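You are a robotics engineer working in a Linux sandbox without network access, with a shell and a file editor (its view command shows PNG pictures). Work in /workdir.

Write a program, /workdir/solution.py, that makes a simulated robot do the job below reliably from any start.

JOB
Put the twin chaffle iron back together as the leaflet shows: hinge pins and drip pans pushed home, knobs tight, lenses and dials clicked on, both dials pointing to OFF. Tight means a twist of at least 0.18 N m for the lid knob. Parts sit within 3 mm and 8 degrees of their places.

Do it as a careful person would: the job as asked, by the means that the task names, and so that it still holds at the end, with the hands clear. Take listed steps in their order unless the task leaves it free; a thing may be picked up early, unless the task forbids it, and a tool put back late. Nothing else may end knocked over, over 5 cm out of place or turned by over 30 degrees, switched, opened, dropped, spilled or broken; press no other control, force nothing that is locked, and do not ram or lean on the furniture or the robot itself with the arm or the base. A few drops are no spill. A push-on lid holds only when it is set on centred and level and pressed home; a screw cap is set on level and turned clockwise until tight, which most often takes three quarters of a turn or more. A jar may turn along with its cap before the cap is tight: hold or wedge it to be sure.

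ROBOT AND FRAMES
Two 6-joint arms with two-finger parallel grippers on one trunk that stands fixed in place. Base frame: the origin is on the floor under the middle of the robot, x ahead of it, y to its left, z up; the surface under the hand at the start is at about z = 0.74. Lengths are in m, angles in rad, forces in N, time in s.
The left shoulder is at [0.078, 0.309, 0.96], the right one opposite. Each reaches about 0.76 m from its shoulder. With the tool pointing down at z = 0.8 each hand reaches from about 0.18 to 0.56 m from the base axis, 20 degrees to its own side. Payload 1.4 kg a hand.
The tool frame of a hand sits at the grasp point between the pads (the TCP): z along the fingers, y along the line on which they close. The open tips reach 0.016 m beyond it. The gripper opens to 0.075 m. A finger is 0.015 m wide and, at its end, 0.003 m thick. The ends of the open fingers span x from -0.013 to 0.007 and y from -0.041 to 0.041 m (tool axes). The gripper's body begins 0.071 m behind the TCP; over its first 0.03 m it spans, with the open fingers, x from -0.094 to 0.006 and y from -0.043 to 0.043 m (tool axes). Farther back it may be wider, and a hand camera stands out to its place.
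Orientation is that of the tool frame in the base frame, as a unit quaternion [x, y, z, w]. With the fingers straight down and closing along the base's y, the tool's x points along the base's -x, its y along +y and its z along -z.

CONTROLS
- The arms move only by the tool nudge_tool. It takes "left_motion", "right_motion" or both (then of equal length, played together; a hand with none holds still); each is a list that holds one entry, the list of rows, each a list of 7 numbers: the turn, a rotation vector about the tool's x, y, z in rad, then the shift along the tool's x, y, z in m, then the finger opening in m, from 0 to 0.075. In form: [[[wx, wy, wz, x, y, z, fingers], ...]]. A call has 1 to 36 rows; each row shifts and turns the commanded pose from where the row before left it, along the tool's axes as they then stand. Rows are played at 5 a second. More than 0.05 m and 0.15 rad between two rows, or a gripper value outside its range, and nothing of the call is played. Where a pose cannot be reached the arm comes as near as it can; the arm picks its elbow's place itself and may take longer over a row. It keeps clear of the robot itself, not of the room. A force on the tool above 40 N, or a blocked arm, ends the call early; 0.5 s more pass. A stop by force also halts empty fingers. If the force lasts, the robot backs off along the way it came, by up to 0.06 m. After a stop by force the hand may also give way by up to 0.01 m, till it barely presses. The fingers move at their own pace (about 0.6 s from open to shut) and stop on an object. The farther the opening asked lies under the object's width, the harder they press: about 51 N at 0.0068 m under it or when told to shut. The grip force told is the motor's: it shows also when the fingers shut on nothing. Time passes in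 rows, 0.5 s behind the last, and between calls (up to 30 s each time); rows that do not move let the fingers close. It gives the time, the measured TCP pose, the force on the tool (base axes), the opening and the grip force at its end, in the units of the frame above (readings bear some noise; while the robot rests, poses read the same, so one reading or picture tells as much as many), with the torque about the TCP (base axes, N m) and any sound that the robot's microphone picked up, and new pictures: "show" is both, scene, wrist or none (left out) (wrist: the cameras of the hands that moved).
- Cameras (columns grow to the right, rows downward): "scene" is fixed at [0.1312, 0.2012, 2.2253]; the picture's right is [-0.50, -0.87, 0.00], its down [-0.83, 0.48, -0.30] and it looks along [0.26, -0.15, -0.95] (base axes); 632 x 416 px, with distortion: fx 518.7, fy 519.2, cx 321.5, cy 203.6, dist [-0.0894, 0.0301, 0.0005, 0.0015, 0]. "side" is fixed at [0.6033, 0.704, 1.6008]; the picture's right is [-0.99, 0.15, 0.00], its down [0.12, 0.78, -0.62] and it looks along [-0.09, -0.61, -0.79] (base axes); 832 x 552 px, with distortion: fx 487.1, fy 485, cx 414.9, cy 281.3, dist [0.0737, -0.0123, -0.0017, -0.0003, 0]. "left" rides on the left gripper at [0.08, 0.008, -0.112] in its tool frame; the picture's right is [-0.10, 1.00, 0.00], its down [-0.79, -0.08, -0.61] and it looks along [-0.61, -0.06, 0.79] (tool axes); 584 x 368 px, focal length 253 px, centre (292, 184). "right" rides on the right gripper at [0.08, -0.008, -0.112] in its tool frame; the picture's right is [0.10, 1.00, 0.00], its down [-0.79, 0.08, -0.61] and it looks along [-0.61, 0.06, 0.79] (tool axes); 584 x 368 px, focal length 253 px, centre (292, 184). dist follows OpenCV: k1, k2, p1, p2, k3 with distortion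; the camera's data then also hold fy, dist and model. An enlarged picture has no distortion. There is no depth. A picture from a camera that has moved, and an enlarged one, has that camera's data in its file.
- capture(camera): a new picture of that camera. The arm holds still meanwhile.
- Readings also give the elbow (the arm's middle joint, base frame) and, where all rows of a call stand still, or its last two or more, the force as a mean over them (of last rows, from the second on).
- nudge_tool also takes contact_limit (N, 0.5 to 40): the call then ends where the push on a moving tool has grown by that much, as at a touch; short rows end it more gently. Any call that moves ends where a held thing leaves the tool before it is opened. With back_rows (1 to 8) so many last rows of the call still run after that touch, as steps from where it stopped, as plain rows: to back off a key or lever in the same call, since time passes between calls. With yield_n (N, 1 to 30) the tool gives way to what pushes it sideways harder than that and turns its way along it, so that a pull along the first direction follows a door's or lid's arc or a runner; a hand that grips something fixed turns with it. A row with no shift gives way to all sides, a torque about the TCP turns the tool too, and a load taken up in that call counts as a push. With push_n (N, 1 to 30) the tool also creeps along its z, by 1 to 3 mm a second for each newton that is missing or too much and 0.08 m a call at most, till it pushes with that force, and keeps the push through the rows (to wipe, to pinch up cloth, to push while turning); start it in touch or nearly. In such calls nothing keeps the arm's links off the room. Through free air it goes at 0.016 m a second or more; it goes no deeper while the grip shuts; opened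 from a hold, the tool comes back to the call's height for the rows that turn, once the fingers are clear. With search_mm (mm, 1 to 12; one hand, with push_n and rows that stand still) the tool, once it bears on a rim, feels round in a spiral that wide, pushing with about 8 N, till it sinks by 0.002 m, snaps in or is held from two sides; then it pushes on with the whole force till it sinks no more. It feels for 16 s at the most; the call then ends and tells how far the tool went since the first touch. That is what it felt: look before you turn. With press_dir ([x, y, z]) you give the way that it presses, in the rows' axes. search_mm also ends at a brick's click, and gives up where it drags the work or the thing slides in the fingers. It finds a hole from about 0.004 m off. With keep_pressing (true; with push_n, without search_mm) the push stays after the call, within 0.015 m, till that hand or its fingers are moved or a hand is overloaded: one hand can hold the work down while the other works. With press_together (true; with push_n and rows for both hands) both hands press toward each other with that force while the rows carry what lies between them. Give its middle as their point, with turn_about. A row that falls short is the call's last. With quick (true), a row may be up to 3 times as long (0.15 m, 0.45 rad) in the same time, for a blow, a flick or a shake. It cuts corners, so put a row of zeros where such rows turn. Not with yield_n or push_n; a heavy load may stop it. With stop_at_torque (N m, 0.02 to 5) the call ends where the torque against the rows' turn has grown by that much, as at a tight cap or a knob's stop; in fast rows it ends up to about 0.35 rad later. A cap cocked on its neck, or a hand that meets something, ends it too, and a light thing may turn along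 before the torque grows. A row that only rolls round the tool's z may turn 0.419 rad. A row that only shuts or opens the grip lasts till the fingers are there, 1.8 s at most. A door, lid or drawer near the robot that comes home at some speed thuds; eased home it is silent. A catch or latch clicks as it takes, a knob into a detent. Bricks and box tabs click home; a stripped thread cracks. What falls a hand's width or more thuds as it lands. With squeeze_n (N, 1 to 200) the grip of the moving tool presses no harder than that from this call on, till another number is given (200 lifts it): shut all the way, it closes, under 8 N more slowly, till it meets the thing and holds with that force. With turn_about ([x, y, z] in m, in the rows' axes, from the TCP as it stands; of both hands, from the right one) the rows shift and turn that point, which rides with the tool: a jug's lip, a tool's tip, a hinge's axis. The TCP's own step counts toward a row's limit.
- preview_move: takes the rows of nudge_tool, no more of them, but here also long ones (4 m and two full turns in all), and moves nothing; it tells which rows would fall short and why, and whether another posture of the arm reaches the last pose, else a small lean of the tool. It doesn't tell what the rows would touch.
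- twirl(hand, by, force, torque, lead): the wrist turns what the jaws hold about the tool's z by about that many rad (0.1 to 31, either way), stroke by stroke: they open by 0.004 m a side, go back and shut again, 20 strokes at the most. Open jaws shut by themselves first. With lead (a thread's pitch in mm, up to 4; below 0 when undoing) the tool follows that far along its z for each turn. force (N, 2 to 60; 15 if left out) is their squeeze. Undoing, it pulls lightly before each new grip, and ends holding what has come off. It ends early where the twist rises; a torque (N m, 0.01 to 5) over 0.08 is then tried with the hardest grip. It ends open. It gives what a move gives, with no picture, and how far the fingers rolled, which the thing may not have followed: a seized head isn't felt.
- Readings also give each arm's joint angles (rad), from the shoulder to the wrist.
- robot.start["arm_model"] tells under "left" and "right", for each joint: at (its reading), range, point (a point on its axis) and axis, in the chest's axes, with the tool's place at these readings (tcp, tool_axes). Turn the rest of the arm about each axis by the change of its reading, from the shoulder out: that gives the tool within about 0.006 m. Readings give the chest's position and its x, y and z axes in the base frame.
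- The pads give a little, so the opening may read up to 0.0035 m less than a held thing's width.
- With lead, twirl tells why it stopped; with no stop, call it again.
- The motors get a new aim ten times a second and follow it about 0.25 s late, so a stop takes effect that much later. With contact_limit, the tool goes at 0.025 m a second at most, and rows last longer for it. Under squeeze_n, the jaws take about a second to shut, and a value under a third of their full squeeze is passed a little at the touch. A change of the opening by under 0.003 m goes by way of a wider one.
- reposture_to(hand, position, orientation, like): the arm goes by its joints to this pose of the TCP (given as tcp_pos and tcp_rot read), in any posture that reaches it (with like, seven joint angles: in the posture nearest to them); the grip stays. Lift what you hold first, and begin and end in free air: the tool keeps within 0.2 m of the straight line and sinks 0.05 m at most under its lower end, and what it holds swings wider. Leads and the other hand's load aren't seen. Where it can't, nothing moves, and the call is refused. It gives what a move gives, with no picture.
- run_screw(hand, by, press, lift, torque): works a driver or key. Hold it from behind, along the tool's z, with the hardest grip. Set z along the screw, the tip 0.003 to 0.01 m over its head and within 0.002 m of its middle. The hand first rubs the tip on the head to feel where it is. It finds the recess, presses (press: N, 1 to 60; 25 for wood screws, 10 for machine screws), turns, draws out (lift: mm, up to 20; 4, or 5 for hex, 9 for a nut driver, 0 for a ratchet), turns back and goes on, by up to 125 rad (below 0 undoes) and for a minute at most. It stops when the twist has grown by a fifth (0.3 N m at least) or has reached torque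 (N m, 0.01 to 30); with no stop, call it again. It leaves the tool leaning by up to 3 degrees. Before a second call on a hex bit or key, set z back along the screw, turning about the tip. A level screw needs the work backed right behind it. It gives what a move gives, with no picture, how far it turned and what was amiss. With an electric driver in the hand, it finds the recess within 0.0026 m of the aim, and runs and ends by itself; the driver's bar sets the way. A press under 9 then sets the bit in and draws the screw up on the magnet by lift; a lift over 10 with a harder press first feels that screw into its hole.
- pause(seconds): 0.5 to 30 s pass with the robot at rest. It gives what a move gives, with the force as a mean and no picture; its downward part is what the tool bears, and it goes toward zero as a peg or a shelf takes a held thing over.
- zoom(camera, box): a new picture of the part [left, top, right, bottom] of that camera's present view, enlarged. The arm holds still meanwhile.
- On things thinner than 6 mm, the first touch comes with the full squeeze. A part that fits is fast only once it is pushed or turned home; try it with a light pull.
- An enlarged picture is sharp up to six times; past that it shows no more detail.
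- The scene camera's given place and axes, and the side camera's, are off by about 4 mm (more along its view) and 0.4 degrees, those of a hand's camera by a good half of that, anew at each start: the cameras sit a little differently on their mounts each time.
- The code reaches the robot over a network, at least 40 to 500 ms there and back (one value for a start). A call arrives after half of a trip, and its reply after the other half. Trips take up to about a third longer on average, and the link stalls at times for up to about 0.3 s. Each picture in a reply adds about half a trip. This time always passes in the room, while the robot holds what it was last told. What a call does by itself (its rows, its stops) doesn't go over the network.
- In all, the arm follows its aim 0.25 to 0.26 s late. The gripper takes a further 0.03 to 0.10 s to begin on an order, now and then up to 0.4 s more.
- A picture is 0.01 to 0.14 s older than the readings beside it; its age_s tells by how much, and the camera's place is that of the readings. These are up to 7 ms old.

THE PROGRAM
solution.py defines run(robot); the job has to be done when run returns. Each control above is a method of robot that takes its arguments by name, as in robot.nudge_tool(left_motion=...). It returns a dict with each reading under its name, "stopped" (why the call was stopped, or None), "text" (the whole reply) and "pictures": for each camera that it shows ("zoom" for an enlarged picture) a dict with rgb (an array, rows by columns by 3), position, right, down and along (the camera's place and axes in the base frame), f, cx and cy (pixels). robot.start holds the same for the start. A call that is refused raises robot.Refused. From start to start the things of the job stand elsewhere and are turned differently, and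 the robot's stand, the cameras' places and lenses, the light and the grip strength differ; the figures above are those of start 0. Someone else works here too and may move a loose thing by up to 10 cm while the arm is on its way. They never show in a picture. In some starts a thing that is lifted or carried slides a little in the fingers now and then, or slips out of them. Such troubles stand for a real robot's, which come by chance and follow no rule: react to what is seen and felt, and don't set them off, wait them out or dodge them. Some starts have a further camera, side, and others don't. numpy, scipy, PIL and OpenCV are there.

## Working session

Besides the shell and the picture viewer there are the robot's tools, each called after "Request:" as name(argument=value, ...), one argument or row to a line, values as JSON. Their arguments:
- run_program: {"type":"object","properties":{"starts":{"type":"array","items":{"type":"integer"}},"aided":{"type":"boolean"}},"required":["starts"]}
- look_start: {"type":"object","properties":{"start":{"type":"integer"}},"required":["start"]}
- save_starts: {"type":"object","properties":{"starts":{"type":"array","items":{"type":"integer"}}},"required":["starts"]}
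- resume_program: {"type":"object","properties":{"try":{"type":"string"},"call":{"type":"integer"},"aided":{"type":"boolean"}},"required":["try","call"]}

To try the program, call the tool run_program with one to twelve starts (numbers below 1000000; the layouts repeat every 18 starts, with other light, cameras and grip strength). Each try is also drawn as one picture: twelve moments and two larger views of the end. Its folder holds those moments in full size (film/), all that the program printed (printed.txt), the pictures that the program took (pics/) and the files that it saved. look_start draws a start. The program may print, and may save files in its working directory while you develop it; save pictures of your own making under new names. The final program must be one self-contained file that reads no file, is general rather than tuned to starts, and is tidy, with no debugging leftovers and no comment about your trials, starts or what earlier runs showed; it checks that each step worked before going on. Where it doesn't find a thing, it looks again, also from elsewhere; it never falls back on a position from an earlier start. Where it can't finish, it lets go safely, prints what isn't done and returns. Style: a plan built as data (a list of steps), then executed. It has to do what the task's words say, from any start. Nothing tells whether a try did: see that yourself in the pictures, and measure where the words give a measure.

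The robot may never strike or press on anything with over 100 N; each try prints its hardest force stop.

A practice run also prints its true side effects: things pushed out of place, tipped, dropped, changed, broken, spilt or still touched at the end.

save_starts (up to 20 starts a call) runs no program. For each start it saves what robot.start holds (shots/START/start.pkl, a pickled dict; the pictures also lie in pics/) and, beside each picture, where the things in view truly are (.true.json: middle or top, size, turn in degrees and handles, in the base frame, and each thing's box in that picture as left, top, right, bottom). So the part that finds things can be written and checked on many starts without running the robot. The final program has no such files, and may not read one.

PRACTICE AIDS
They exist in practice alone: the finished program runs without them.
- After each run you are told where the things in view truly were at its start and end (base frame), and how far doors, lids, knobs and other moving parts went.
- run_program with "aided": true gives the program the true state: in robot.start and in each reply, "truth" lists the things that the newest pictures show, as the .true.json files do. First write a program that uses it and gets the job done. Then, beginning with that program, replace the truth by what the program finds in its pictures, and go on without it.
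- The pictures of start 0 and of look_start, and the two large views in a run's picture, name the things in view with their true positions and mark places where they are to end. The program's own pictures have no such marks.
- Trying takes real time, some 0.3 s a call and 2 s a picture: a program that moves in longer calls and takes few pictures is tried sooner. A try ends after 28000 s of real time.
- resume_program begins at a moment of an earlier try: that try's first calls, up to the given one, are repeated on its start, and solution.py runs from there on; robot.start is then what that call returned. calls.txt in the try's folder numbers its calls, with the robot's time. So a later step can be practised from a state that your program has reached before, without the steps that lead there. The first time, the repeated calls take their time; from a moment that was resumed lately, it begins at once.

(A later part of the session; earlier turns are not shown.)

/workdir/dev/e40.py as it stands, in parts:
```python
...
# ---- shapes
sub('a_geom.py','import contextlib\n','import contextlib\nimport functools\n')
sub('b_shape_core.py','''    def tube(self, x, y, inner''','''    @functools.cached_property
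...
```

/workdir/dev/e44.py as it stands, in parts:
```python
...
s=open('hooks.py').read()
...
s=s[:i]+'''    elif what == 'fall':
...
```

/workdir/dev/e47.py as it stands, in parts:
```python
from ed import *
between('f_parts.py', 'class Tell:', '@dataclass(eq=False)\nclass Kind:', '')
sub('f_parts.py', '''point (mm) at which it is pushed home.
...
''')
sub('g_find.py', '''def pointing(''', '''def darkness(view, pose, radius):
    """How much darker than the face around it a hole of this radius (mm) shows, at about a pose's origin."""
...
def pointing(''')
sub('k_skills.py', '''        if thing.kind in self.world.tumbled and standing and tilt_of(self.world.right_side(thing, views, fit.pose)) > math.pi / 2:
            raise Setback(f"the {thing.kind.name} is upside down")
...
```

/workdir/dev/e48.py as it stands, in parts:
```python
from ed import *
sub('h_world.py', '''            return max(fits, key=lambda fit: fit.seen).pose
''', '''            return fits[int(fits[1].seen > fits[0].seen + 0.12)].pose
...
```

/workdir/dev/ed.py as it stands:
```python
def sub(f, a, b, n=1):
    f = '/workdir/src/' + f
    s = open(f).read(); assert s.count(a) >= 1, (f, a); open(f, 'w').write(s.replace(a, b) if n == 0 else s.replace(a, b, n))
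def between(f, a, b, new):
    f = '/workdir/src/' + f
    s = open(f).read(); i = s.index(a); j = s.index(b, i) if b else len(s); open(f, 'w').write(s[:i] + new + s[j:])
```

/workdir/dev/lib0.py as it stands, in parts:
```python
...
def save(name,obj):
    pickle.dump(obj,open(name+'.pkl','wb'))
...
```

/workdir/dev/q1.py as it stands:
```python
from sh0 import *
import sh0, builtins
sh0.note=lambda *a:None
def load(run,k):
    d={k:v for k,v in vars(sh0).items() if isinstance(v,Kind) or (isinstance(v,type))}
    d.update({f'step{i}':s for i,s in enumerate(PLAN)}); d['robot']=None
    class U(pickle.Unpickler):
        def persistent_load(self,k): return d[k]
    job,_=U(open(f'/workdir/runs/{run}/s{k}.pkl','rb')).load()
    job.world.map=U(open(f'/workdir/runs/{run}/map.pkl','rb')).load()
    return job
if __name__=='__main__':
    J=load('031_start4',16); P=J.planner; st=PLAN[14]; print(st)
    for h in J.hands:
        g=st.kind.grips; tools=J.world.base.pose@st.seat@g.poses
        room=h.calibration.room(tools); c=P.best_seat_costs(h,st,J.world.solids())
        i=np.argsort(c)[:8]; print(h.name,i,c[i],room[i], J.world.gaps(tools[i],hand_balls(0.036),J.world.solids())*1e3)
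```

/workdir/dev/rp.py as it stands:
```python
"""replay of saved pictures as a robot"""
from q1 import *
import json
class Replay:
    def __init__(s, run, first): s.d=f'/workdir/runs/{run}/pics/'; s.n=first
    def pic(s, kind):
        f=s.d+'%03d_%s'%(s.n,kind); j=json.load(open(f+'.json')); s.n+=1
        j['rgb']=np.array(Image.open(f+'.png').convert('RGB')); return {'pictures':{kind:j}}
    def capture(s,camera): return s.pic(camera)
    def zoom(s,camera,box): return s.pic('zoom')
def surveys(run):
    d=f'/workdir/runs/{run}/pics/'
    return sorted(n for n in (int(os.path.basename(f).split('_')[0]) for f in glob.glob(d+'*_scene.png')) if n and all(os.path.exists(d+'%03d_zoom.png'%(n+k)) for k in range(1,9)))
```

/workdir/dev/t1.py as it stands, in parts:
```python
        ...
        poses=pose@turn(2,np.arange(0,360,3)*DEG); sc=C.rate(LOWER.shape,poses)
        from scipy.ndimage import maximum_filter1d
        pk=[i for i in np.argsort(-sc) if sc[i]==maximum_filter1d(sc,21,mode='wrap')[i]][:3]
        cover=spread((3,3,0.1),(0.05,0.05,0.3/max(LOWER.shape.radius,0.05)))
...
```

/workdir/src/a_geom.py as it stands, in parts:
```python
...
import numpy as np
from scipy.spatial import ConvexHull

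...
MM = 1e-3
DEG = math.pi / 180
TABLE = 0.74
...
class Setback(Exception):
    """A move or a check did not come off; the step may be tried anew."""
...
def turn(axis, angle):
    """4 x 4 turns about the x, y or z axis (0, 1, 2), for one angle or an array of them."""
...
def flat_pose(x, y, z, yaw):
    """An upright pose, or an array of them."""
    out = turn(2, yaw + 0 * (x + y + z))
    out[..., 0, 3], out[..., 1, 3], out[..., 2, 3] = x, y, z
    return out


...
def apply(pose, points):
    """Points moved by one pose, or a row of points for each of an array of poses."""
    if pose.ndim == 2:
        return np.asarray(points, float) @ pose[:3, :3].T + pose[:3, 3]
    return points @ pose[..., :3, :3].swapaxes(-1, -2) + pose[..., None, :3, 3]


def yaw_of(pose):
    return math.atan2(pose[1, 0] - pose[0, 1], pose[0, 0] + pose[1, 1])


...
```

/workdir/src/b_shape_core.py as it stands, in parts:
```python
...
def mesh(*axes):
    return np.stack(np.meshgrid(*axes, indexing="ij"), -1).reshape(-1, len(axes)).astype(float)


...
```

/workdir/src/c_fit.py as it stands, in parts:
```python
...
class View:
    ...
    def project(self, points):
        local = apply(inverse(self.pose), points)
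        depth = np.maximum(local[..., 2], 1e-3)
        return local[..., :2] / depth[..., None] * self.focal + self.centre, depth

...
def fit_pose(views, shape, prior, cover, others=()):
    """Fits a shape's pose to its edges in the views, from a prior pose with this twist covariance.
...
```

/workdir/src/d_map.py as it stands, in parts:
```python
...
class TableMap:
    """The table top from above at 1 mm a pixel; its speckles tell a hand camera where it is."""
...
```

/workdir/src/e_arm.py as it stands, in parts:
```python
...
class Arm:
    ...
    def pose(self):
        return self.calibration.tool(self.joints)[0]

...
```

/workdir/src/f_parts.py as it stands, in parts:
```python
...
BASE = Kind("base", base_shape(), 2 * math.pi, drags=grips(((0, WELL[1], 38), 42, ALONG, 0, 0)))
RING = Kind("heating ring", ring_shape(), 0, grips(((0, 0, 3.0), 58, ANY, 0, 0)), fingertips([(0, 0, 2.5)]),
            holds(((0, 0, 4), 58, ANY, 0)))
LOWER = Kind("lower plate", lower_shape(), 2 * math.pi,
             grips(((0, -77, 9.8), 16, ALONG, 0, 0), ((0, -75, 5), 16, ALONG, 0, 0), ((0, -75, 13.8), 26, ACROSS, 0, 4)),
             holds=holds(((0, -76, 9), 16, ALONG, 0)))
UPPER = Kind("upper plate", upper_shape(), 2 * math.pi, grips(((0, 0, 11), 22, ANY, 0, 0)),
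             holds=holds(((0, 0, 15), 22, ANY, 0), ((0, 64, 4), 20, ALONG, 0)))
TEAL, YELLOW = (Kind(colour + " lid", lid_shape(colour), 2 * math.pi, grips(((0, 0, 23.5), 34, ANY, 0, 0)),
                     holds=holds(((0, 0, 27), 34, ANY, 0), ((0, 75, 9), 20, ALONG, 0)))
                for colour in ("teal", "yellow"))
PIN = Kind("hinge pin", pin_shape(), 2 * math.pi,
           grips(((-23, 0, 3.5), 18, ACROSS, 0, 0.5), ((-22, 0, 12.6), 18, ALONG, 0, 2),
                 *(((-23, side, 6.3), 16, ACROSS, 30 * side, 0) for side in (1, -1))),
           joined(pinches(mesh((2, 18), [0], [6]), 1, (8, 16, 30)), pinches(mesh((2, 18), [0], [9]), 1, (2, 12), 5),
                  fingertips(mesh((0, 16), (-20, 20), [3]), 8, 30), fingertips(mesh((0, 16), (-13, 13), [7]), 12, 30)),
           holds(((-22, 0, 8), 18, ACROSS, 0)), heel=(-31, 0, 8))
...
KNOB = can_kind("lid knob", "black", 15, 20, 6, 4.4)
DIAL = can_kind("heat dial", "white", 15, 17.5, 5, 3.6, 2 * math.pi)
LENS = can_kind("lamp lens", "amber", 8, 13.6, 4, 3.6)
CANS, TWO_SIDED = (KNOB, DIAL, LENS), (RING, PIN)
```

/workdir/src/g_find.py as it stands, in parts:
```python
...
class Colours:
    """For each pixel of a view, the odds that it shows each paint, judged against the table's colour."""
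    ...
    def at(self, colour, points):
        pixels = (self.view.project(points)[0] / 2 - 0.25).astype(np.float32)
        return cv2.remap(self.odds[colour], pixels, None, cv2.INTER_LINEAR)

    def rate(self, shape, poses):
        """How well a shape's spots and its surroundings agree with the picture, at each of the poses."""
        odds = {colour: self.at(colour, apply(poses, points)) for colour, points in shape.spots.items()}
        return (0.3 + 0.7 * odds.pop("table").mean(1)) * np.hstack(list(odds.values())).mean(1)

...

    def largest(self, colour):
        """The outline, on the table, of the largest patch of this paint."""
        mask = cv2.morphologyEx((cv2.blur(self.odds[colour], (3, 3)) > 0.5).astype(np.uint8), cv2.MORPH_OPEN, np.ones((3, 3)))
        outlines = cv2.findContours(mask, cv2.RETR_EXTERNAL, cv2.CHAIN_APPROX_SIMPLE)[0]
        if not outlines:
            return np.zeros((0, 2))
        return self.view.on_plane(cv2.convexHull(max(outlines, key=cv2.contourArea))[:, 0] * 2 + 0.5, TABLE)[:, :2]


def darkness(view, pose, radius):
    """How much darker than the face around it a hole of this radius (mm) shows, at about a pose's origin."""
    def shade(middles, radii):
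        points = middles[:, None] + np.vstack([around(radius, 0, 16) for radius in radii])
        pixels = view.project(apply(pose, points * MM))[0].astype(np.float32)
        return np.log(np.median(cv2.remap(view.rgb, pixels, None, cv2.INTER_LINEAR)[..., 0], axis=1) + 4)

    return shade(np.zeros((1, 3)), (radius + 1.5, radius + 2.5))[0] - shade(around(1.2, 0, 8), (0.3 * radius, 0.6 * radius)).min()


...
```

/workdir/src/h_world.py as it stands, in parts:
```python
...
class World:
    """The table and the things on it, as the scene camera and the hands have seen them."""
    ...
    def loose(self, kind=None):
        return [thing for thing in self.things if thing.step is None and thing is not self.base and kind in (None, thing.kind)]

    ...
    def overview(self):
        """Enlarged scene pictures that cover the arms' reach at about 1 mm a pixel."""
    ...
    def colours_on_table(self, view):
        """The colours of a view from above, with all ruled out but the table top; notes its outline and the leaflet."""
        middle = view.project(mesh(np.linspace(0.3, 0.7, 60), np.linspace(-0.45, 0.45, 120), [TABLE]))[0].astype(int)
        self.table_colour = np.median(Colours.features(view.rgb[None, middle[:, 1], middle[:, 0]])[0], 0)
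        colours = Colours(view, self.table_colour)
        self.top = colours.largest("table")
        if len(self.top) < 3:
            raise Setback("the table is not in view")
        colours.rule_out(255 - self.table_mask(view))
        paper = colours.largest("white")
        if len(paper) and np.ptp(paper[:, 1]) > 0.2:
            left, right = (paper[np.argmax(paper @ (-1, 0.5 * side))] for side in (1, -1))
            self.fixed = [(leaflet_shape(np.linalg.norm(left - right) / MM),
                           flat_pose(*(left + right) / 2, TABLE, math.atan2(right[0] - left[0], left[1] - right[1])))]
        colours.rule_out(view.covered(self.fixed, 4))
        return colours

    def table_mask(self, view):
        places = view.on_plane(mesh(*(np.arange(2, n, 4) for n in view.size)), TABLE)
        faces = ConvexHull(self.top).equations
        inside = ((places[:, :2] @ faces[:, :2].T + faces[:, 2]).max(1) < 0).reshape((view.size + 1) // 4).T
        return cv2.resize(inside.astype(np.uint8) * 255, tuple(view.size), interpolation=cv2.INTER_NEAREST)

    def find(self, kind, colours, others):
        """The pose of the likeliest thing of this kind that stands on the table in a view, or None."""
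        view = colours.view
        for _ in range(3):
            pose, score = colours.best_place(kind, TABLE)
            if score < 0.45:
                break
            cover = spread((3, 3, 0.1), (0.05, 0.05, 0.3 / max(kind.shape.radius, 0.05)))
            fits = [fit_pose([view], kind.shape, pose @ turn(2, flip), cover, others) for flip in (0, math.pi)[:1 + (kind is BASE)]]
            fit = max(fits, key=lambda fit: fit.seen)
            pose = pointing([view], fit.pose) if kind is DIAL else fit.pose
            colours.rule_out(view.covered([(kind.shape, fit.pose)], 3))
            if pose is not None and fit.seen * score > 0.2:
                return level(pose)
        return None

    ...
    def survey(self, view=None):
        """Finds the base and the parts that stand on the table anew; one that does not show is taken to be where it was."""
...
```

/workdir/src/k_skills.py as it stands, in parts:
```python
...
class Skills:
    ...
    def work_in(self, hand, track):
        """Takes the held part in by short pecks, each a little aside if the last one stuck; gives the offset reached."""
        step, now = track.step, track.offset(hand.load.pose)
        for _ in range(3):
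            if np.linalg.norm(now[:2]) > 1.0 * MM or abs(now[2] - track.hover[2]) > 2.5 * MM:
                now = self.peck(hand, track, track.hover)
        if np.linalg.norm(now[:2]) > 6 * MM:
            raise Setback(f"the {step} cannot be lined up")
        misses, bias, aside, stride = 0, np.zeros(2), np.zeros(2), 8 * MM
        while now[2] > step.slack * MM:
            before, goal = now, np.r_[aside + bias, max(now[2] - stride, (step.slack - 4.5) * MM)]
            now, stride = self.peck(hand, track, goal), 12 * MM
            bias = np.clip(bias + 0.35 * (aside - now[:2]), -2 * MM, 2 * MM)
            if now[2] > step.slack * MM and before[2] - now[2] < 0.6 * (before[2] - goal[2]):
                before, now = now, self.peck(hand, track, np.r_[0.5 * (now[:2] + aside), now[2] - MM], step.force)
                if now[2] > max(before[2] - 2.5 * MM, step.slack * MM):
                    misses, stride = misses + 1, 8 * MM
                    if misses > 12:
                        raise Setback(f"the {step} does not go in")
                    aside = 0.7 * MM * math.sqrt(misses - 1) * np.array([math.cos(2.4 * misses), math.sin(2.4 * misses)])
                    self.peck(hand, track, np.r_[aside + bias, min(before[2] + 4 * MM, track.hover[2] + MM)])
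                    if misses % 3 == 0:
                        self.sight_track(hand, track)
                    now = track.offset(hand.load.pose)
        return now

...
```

View /tmp/a.png

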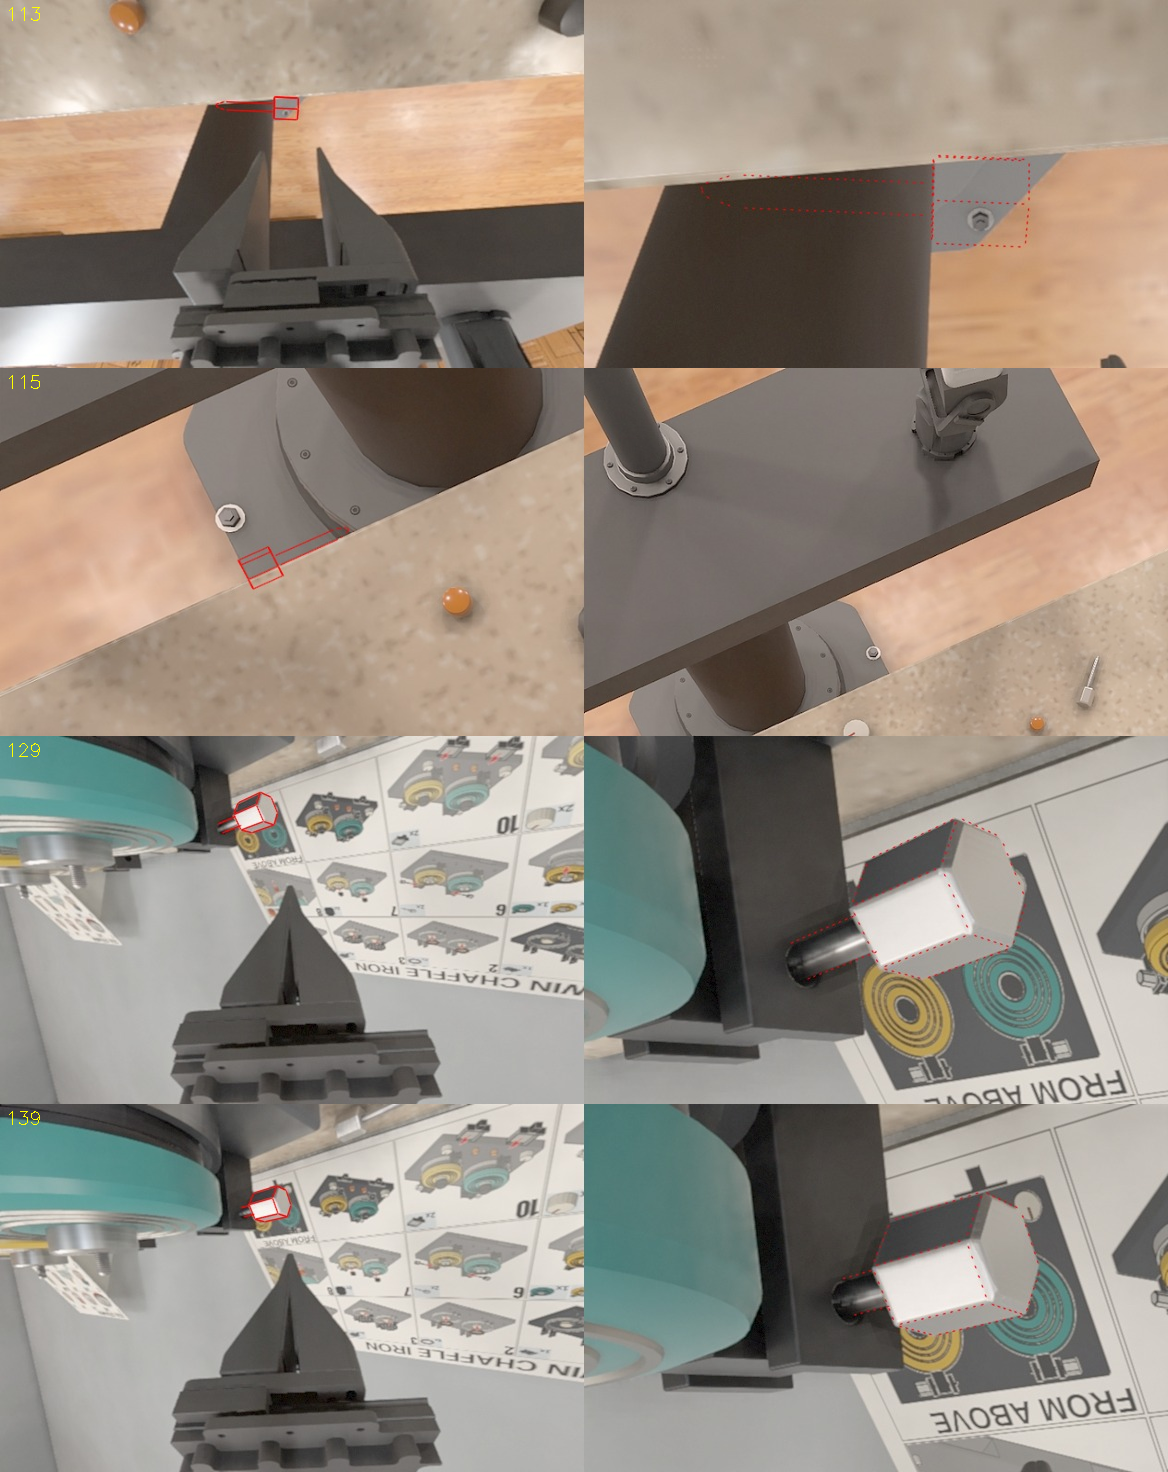

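```bash
cd /workdir; sed -n '/STATE s19/,/STATE s20/p' runs/040_start43/log.txt | grep -v "survey\|tell" | cut -c1-190 ; grep -B8 -A14 -m1 "REACH" runs/040_start37/log.txt | cut -c1-150
```

```text
STATE s19 call=906 t=1666 cpu=187
MOVE t=1666 drip pan (right) ('left', 36.6, [0.804, 0.199], 'DRAG', 14942, 'tilt', 55, ([0.7, 0.21], 0))
  drag 2.3 18.0 [-99.1  13.4   0. ]
  short [-0.7  0.8 -0. ] 0.42
  dragged [-98.6  13.1  -0.   -0.1  -0.5  -0.3]
MOVE t=1724 drip pan (right) ('left', 20.2, [0.714, 0.189], 'DRAG', 19445, 'tilt', 45, ([0.62, 0.21], 0))
  drag 2.6 18.0 [-98.6  16.8   0. ]
  short [-2.3  0.   0. ] -0.38
  dragged [-96.5  16.   -0.6  -0.1  -0.2   0. ]
MOVE t=1774 drip pan (right) ('left', 18.2, [0.613, 0.21], 'grip', 36, 'tilt', 40, ([0.6, 0.15], 0))
  weight 0.56
MOVE t=1816 drip pan (right) ('left', 9.0, [0.598, 0.151], 'grip', 56, 'tilt', 35, False)
    look left located=False innov [0. 0. 0. 0. 0. 0.]
  peck [ 0.  0. 45.] 0.0 found [ 0.5 -1.8 44.6]
  peck [ 0.  0. 45.] 0.0 found [ 0.9  3.2 45.3]
  peck [ 0.  0. 45.] 0.0 found [ 6.2 -3.3 45.2]
  SETBACK fit the drip pan (right) the drip pan (right) cannot be lined up t=1851 call=1005
  weight 0.2
  stray drip pan scene 0.9225642 [341.4  54.5 740. ]
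 fall #244 drip pan merit=1.05 agreed=1 rel [-103.  228.   12.] tilt 1
    true drip pan [-105.  227.   10.] tilt 0 yaw -120.0
    true drip pan [-88.  73.  20.] tilt 0 yaw -89.0
 fall #245 drip pan merit=0.87 agreed=2 rel [-103.  228.   11.] tilt 2
  TRACED drip pan rel [-103.  226.   10.] tilt 0 yaw -120 t=1931 cpu=272
MOVE t=1966 drip pan (right) ('right', 5.7, [0.34, 0.052], 'grip', 7, 'tilt', 0, False)
  peck [ 0.  0. 57.] 0.0 found [ 1.8  0.2 58. ]
  peck [ 0.  0. 57.] 0.0 found [-1.2  0.4 56.3]
  peck [ 0.  0. 57.] 0.0 found [ 0.7  0.1 58.2]
  peck [ 0.   0.  50.2] 0.0 found [ 1.7  0.4 56.1]
  peck [ 0.8  0.2 55.1] 3 found [ 0.9  0.1 55. ]
  peck [-0.6 -0.1 58. ] 0.0 found [-1.2 -0.2 59.7]
  peck [-0.6 -0.1 51.7] 0.0 found [-0.4 -0.2 52.6]
  peck [-0.5 -0.1 40.6] 0.0 found [ 0.5  0.5 41. ]
  peck [-0.6 -0.2 29. ] 0.0 found [ 0.5  0.9 29.9]
  peck [-0.8 -0.5 17.9] 0.0 found [ 0.1 -0.5 17.9]
  peck [-0.8 -0.4  5.9] 0.0 found [-0.1 -0.5  6.2]
  peck [-0.8 -0.2 -1. ] 0.0 found [ 0.2 -0.6 -1.4]
  weight 1.28
  push right 0.3 6.0
 seated #254 drip pan seen=0.64 n=314 shows=None d [ 4.1  0.8 -1.2 -0.6 -1.5 -0.6] sd [0.1 0.4 0.4]
  shove 3 [ 0.6 -0.5 -1.4]
  shove 6 [ 0.7  0.6 -0.7]
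  shove 9 [0.5 1.6 0.3]
 seated #256 drip pan seen=0.56 n=290 shows=None d [ 1.8 -0.1 -0.2 -1.5  1.5 -0.5] sd [0.1 0.4 0.4]
  offset drip pan right [-0.  -0.2  0. ] 0.0 0.0 0.4
STATE s20 call=1099 t=2054 cpu=280
  peck [0.  0.  6.6] 0.0 found [0.4 0.1 8.1]
  peck [-0.1 -0.   2. ] 0.0 found [0.3 0.1 2.3]
  weight 0.15
  stroke right 6.9 9
 seated #137 lid knob seen=0.58 n=264 shows=None d [-0.8  1.4 -1.   4.9 -1.5 -0. ] sd [0.1 0.4 0.1]
  turn 0 0.04 53.7 [-0.2  0.6  0.7  0.1 -0.3  0.2] [-3.5, -3.3, -0.6]
  turn 14 0.06 29.2 [-0.3 -1.9 -2.8 -0.3  0.2  0. ] [-3.9, -3.4, 0.3]
  turn 14 0.07 29.1 [ 0.5 -0.6 -0.3 -0.1  0.3 -0.1] [-3.5, -4.1, -0.1]
   REACH ["right hand out of reach, approached as far as the arm can: row 1 (row 1: the arm can't take that pose from this posture; short by 0.0 m and
  turn 14 0.07 29.2 [-1.4 -0.4 -1.4 -0.   0.4  0.6] [-3.9, -3.8, 0.0]
  turn 14 0.04 29.1 [-0.6  0.6 -1.2  0.1  0.3  0.5] [-3.9, -2.9, 0.3]
  turn 14 0.09 29.3 [-0.8  1.  -1.   0.2  0.3  0.6] [-6.3, -5.3, 0.7]
   REACH ["right hand out of reach, approached as far as the arm can: row 1 (row 1: the arm can't take that pose from this posture; short by 0.0 m and
  turn 14 0.09 29.6 [-1.1  2.2 -0.1  0.2  0.3  0.5] [-4.5, -3.8, 1.4]
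  turn 14 0.02 29.3 [-1.8  2.  -0.2  0.3  0.6  0.8] [-3.2, -3.1, 1.6]
  turn 14 0.08 29.1 [-1.6  2.6 -0.5  0.3  0.2  0.9] [-3.3, -3.7, 1.1]
   REACH ["right hand out of reach, approached as far as the arm can: row 1 (row 1: the arm can't take that pose from this posture; short by 0.0 m and
  turn 14 0.09 29.6 [-1.3  2.8 -0.7  0.3  0.3  1.1] [-4.5, -3.2, 1.3]
   REACH ["right hand out of reach, approached as far as the arm can: row 1 (row 1: the arm can't take that pose from this posture; short by 0.0 m and
  turn 14 0.04 29.7 [-1.8  3.  -0.2  0.2  0.5  0.9] [-4.7, -4.0, 1.0]
   REACH ["right hand out of reach, approached as far as the arm can: row 1 (row 1: the arm can't take that pose from this posture; short by 0.0 m and
  turn 14 0.08 28.9 [-2.5  4.1 -1.   0.4  0.5  0.7] [-0.9, -0.7, 2.1]
  turn 14 0.04 29.4 [-2.7  3.9 -0.8  0.4  0.4  1.2] [-4.2, -3.7, 0.7]
```

```bash
cd /workdir/dev; cat > e49.py <<'EOF'
from ed import *
sub('g_find.py', '''    def largest(self, colour):''', '''    def likely_turns(self, kind, pose):
        """The few poses, turned about the upright from a given one, at which the kind's spots agree well."""
        poses = pose @ turn(2, np.arange(0, 360, 3) * DEG)
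        scores = self.rate(kind.shape, poses)
        peaks = (scores == maximum_filter1d(scores, 21, mode="wrap")) & (scores > 0.7 * scores.max())
        return poses[peaks][np.argsort(-scores[peaks])[:3]]

    def largest(self, colour):''')
sub('a_geom.py', 'from scipy.spatial import ConvexHull', 'from scipy.ndimage import maximum_filter1d\nfrom scipy.spatial import ConvexHull')
sub('h_world.py', '''            fits = [fit_pose([view], kind.shape, pose @ turn(2, flip), cover, others) for flip in (0, math.pi)[:1 + (kind is BASE)]]
            fit = max(fits, key=lambda fit: fit.seen)
''', '''            priors = (pose, pose @ turn(2, math.pi)) if kind is BASE else colours.likely_turns(kind, pose) if kind in DISCS else [pose]
            fit = max((fit_pose([view], kind.shape, prior, cover, others) for prior in priors), key=lambda fit: fit.seen)
''')
sub('f_parts.py', 'CANS, TWO_SIDED = (KNOB, DIAL, LENS), (RING, PIN)', 'CANS, DISCS, TWO_SIDED = (KNOB, DIAL, LENS), (LOWER, UPPER, TEAL, YELLOW), (RING, PIN)')
sub('h_world.py', '.max(1) < 0).reshape((view.size + 1) // 4).T', '.max(1) < -6 * MM).reshape((view.size + 1) // 4).T')
sub('k_skills.py', '''        misses, bias, aside, stride = 0, np.zeros(2), np.zeros(2), 8 * MM
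        while now[2] > step.slack * MM:
''', '''        misses, bias, aside, stride, deepest = 0, np.zeros(2), np.zeros(2), 8 * MM, now[2]
        while now[2] > step.slack * MM:
''')
sub('k_skills.py', '''                if now[2] > max(before[2] - 2.5 * MM, step.slack * MM):
''', '''                gained, deepest = min(before[2], deepest) - now[2], min(now[2], deepest)
                if gained < 2.5 * MM and now[2] > step.slack * MM:
''')
EOF
python3 e49.py; cat > t2.py <<'EOF'
from rp import *
for run in ['040_start42','040_start41']:
  for n in surveys(run)[:9]:
    J=load(run,3); W=J.world; W.robot=Replay(run,n); t=time.time()
    W.survey()
    print(run[-2:],n,'%.0fs'%(time.time()-t),' '.join('%s(%.0f,%.0f,%.0f)'%(t.kind.name[:5],*t.pose[:2,3]*1e3,yaw_of(t.pose)/DEG) for t in W.loose() if t.kind in (LOWER,PIN,KNOB)))
EOF
python3 t2.py
```

```text
42 3 4s lower(445,-299,-89) lower(418,178,-69) lid k(285,-2,-163) lid k(356,48,-164) hinge(533,223,139) hinge(343,-407,-120)
42 136 4s lower(336,124,-73) lower(445,-299,-89) lid k(285,-2,-134) lid k(356,48,-90) hinge(533,223,139) hinge(343,-408,-120)
42 155 4s lower(336,124,-73) lower(445,-299,-89) lid k(285,-2,-166) lid k(356,48,-17) hinge(533,223,139) hinge(343,-408,-120)
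42 187 5s lower(336,124,-73) lower(445,-299,-89) lid k(285,-2,123) lid k(357,51,-117) hinge(533,223,139) hinge(343,-408,-120)
42 206 5s lower(336,124,-73) lower(445,-299,-89) lid k(285,-2,86) lid k(357,51,-134) hinge(533,223,139) hinge(343,-408,-119)
42 263 4s lower(336,124,-73) lower(324,369,-86) lid k(285,-2,136) lid k(364,55,-36) hinge(533,223,139) hinge(343,-407,-119)
42 282 4s lower(336,124,-73) lower(324,369,33) lid k(285,-2,53) lid k(364,55,35) hinge(533,223,139) hinge(343,-407,-119)
42 313 4s lower(336,124,-73) lower(324,369,107) lid k(285,-2,-122) lid k(365,59,75) hinge(533,223,139) hinge(343,-407,-119)
42 332 4s lower(336,124,-73) lower(324,369,4) lid k(285,-2,158) lid k(365,59,39) hinge(533,223,139) hinge(343,-407,-119)
41 3 5s lower(575,330,-84) lower(451,-230,93) lid k(396,14,-107) lid k(314,-308,2) hinge(718,47,97) hinge(374,347,139)
41 163 4s lower(575,330,-84) lower(336,-227,140) lid k(396,14,-2) lid k(314,-308,-175) hinge(718,47,97) hinge(375,348,135)
41 193 4s lower(575,330,-84) lower(336,-227,140) lid k(396,14,-0) lid k(314,-308,-177) hinge(721,48,100) hinge(375,348,135)
41 229 4s lower(336,-227,140) lower(575,330,-84) lid k(378,26,-143) lid k(314,-308,-153) hinge(721,48,100) hinge(375,348,135)
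41 258 4s lower(575,330,-84) lower(336,-227,140) lid k(378,26,144) lid k(314,-308,-153) hinge(718,47,97) hinge(375,348,135)
41 270 5s lower(575,330,-84) lower(336,-227,140) lid k(378,26,144) lid k(314,-308,3) hinge(721,48,100) hinge(375,348,135)
41 299 5s lower(575,330,-84) lower(336,-227,140) lid k(378,26,145) lid k(314,-308,2) hinge(718,47,97) hinge(264,-108,91)
41 600 5s lid k(378,26,-176) lid k(314,-308,27) hinge(718,47,97) hinge(375,348,135) lower(575,330,-84) lower(451,-230,93)
41 616 4s lid k(378,26,-179) lid k(314,-308,-152) hinge(718,48,97) hinge(375,348,135) lower(575,330,-84) lower(451,-230,93)
```

```bash
cd /workdir/dev; cat > t3.py <<'EOF'
from rp import *
run='040_start41'; ims=[]
for n in (270,299):
    J=load(run,3); W=J.world; W.robot=Replay(run,n)
    view=TableMap(W.overview()).view; C0=Colours(view,W.table_colour); C=W.colours_on_table(view)
    im=view.rgb.copy(); px=view.project(np.c_[W.top,np.full(len(W.top),TABLE)])[0].astype(np.int32)
    cv2.polylines(im,[px],True,(255,0,0),1)
    o=cv2.resize((C0.odds['table']*255).astype(np.uint8),tuple(view.size)); 
    ims.append(np.hstack([im,np.dstack([o]*3)]))
a=np.vstack(ims); print(a.shape); Image.fromarray(cv2.resize(a,None,fx=1500/a.shape[1],fy=1500/a.shape[1],interpolation=cv2.INTER_AREA)).save('/tmp/a.png')
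EOF
python3 t3.py
```

```text
(1720, 3120, 3)
```

View /tmp/a.png

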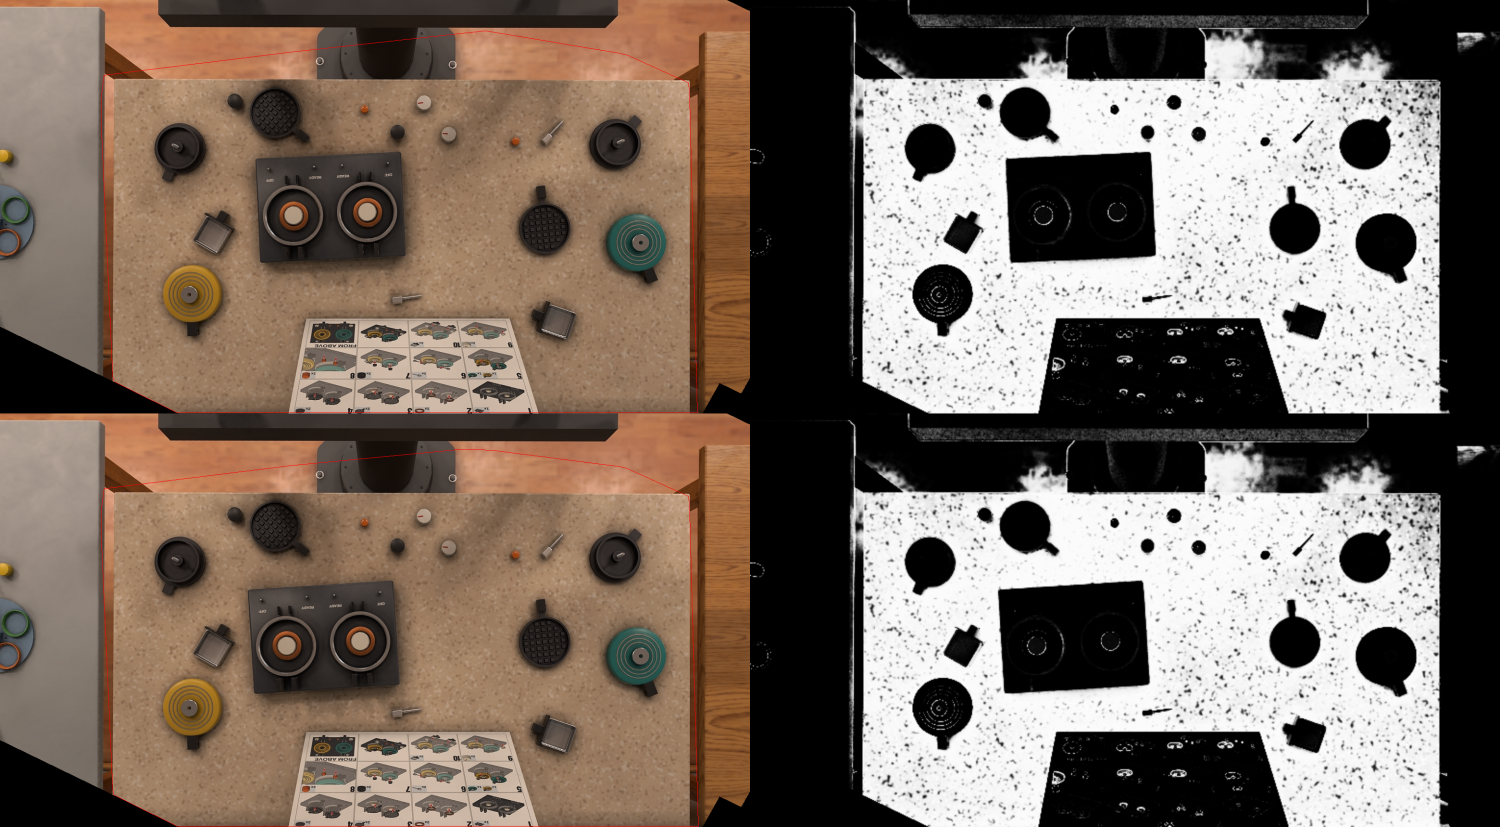

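```bash
cd /workdir/dev; cat > e50.py <<'EOF'
from ed import *
sub('g_find.py', '''

def darkness(''', '''
    def table_top(self):
        """The table's outline, cut back to the straight near edge and sides at which its paint begins most sharply."""
        xs, ys = np.arange(0.1, 0.9, 0.004), np.arange(-0.84, 0.84, 0.004)
        grid, frames, edges = mesh(xs, ys, [0]), flat_pose(0, 0, TABLE, np.arange(-8, 8.1, 0.5) * DEG), []
        for frame in frames:
            odds = self.at("table", apply(frame, grid).reshape(len(xs), len(ys), 3))
            ahead, aside = np.gradient(odds.mean(1)), np.gradient(odds.mean(0))
            edges.append((ahead.max(), xs[ahead.argmax()], ys[aside.argmax()], ys[aside.argmin()], frame[:2, :2]))
        _, near, right, left, axes = max(edges, key=lambda edge: edge[0])
        corners = np.clip(self.largest("table") @ axes, (near, right), (np.inf, left)) @ axes.T
        if len(corners) < 3 or np.ptp(corners, axis=0).min() < 0.3:
            raise Setback("the table is not in view")
        return corners[ConvexHull(corners).vertices]


def darkness(''')
sub('h_world.py', '''        self.top = colours.largest("table")
        if len(self.top) < 3:
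            raise Setback("the table is not in view")
''', '''        self.top = colours.table_top()
''')
EOF
python3 e50.py; cat > t3.py <<'EOF'
from rp import *
ims=[]
for run in sorted(os.path.basename(d) for d in glob.glob('/workdir/runs/040_*')+glob.glob('/workdir/runs/031_*')+glob.glob('/workdir/runs/032_*')):
    n=surveys(run)[0]
    W=World(Replay(run,n)); t=time.time()
    view=TableMap(W.overview()).view; C=W.colours_on_table(view); old=Colours(view,W.table_colour).largest('table')
    im=view.rgb.copy()
    for P,c in ((old,(0,0,255)),(W.top,(255,0,0))):
        cv2.polylines(im,[view.project(np.c_[P,np.full(len(P),TABLE)])[0].astype(np.int32)],True,c,4)
    im=cv2.resize(im,None,fx=.24,fy=.24,interpolation=cv2.INTER_AREA); cv2.putText(im,run,(5,200),0,0.5,(255,255,0),1); ims.append(im)
ims+=[0*ims[0]]*(-len(ims)%4)
Image.fromarray(np.vstack([np.hstack(ims[i:i+4]) for i in range(0,len(ims),4)])).save('/tmp/a.png')
EOF
python3 t3.py
```

```text
Traceback (most recent call last):
  File "/workdir/dev/t3.py", line 6, in <module>
    view=TableMap(W.overview()).view; C=W.colours_on_table(view); old=Colours(view,W.table_colour).largest('table')
                  ~~~~~~~~~~^^
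  File "/workdir/solution.py", line 1533, in overview
    inside = ((places[:, :2] @ faces[:, :2].T + faces[:, 2]).max(1) < 0).reshape((view.size + 1) // 4).T
                 ^^^^^^^^^^^^^^^^^^^^^^^^^^^^^^^^^^^^^^^^
  File "/workdir/dev/rp.py", line 10, in zoom
    def zoom(s,camera,box): return s.pic('zoom')
                                   ~~~~~^^^^^^^^
  File "/workdir/dev/rp.py", line 7, in pic
    f=s.d+'%03d_%s'%(s.n,kind); j=json.load(open(f+'.json')); s.n+=1
                                            ~~~~^^^^^^^^^^^
FileNotFoundError: [Errno 2] No such file or directory: '/workdir/runs/031_start7/pics/012_zoom.json'
```

View /tmp/a.png

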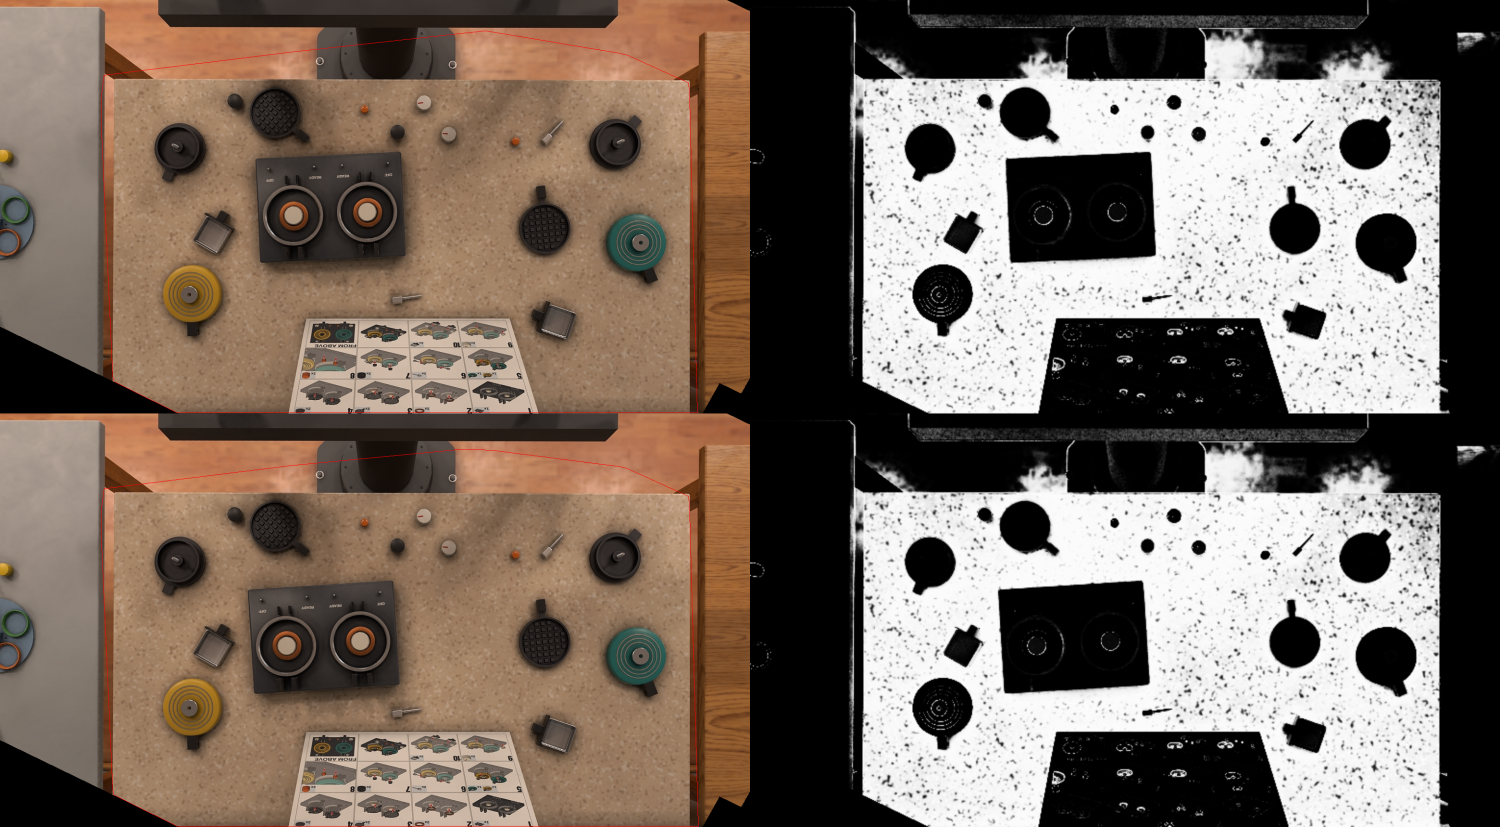

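```bash
cd /workdir/dev; sed -i 's/    n=surveys(run)\[0\]/    n=3/; s/    view=TableMap(W.overview()).view; C=W/    try: view=TableMap(W.overview()).view\n    except FileNotFoundError: print("skip",run); continue\n    C=W/' t3.py; python3 t3.py
```

```text
skip 031_start7
skip 032_start14
skip 032_start17
```

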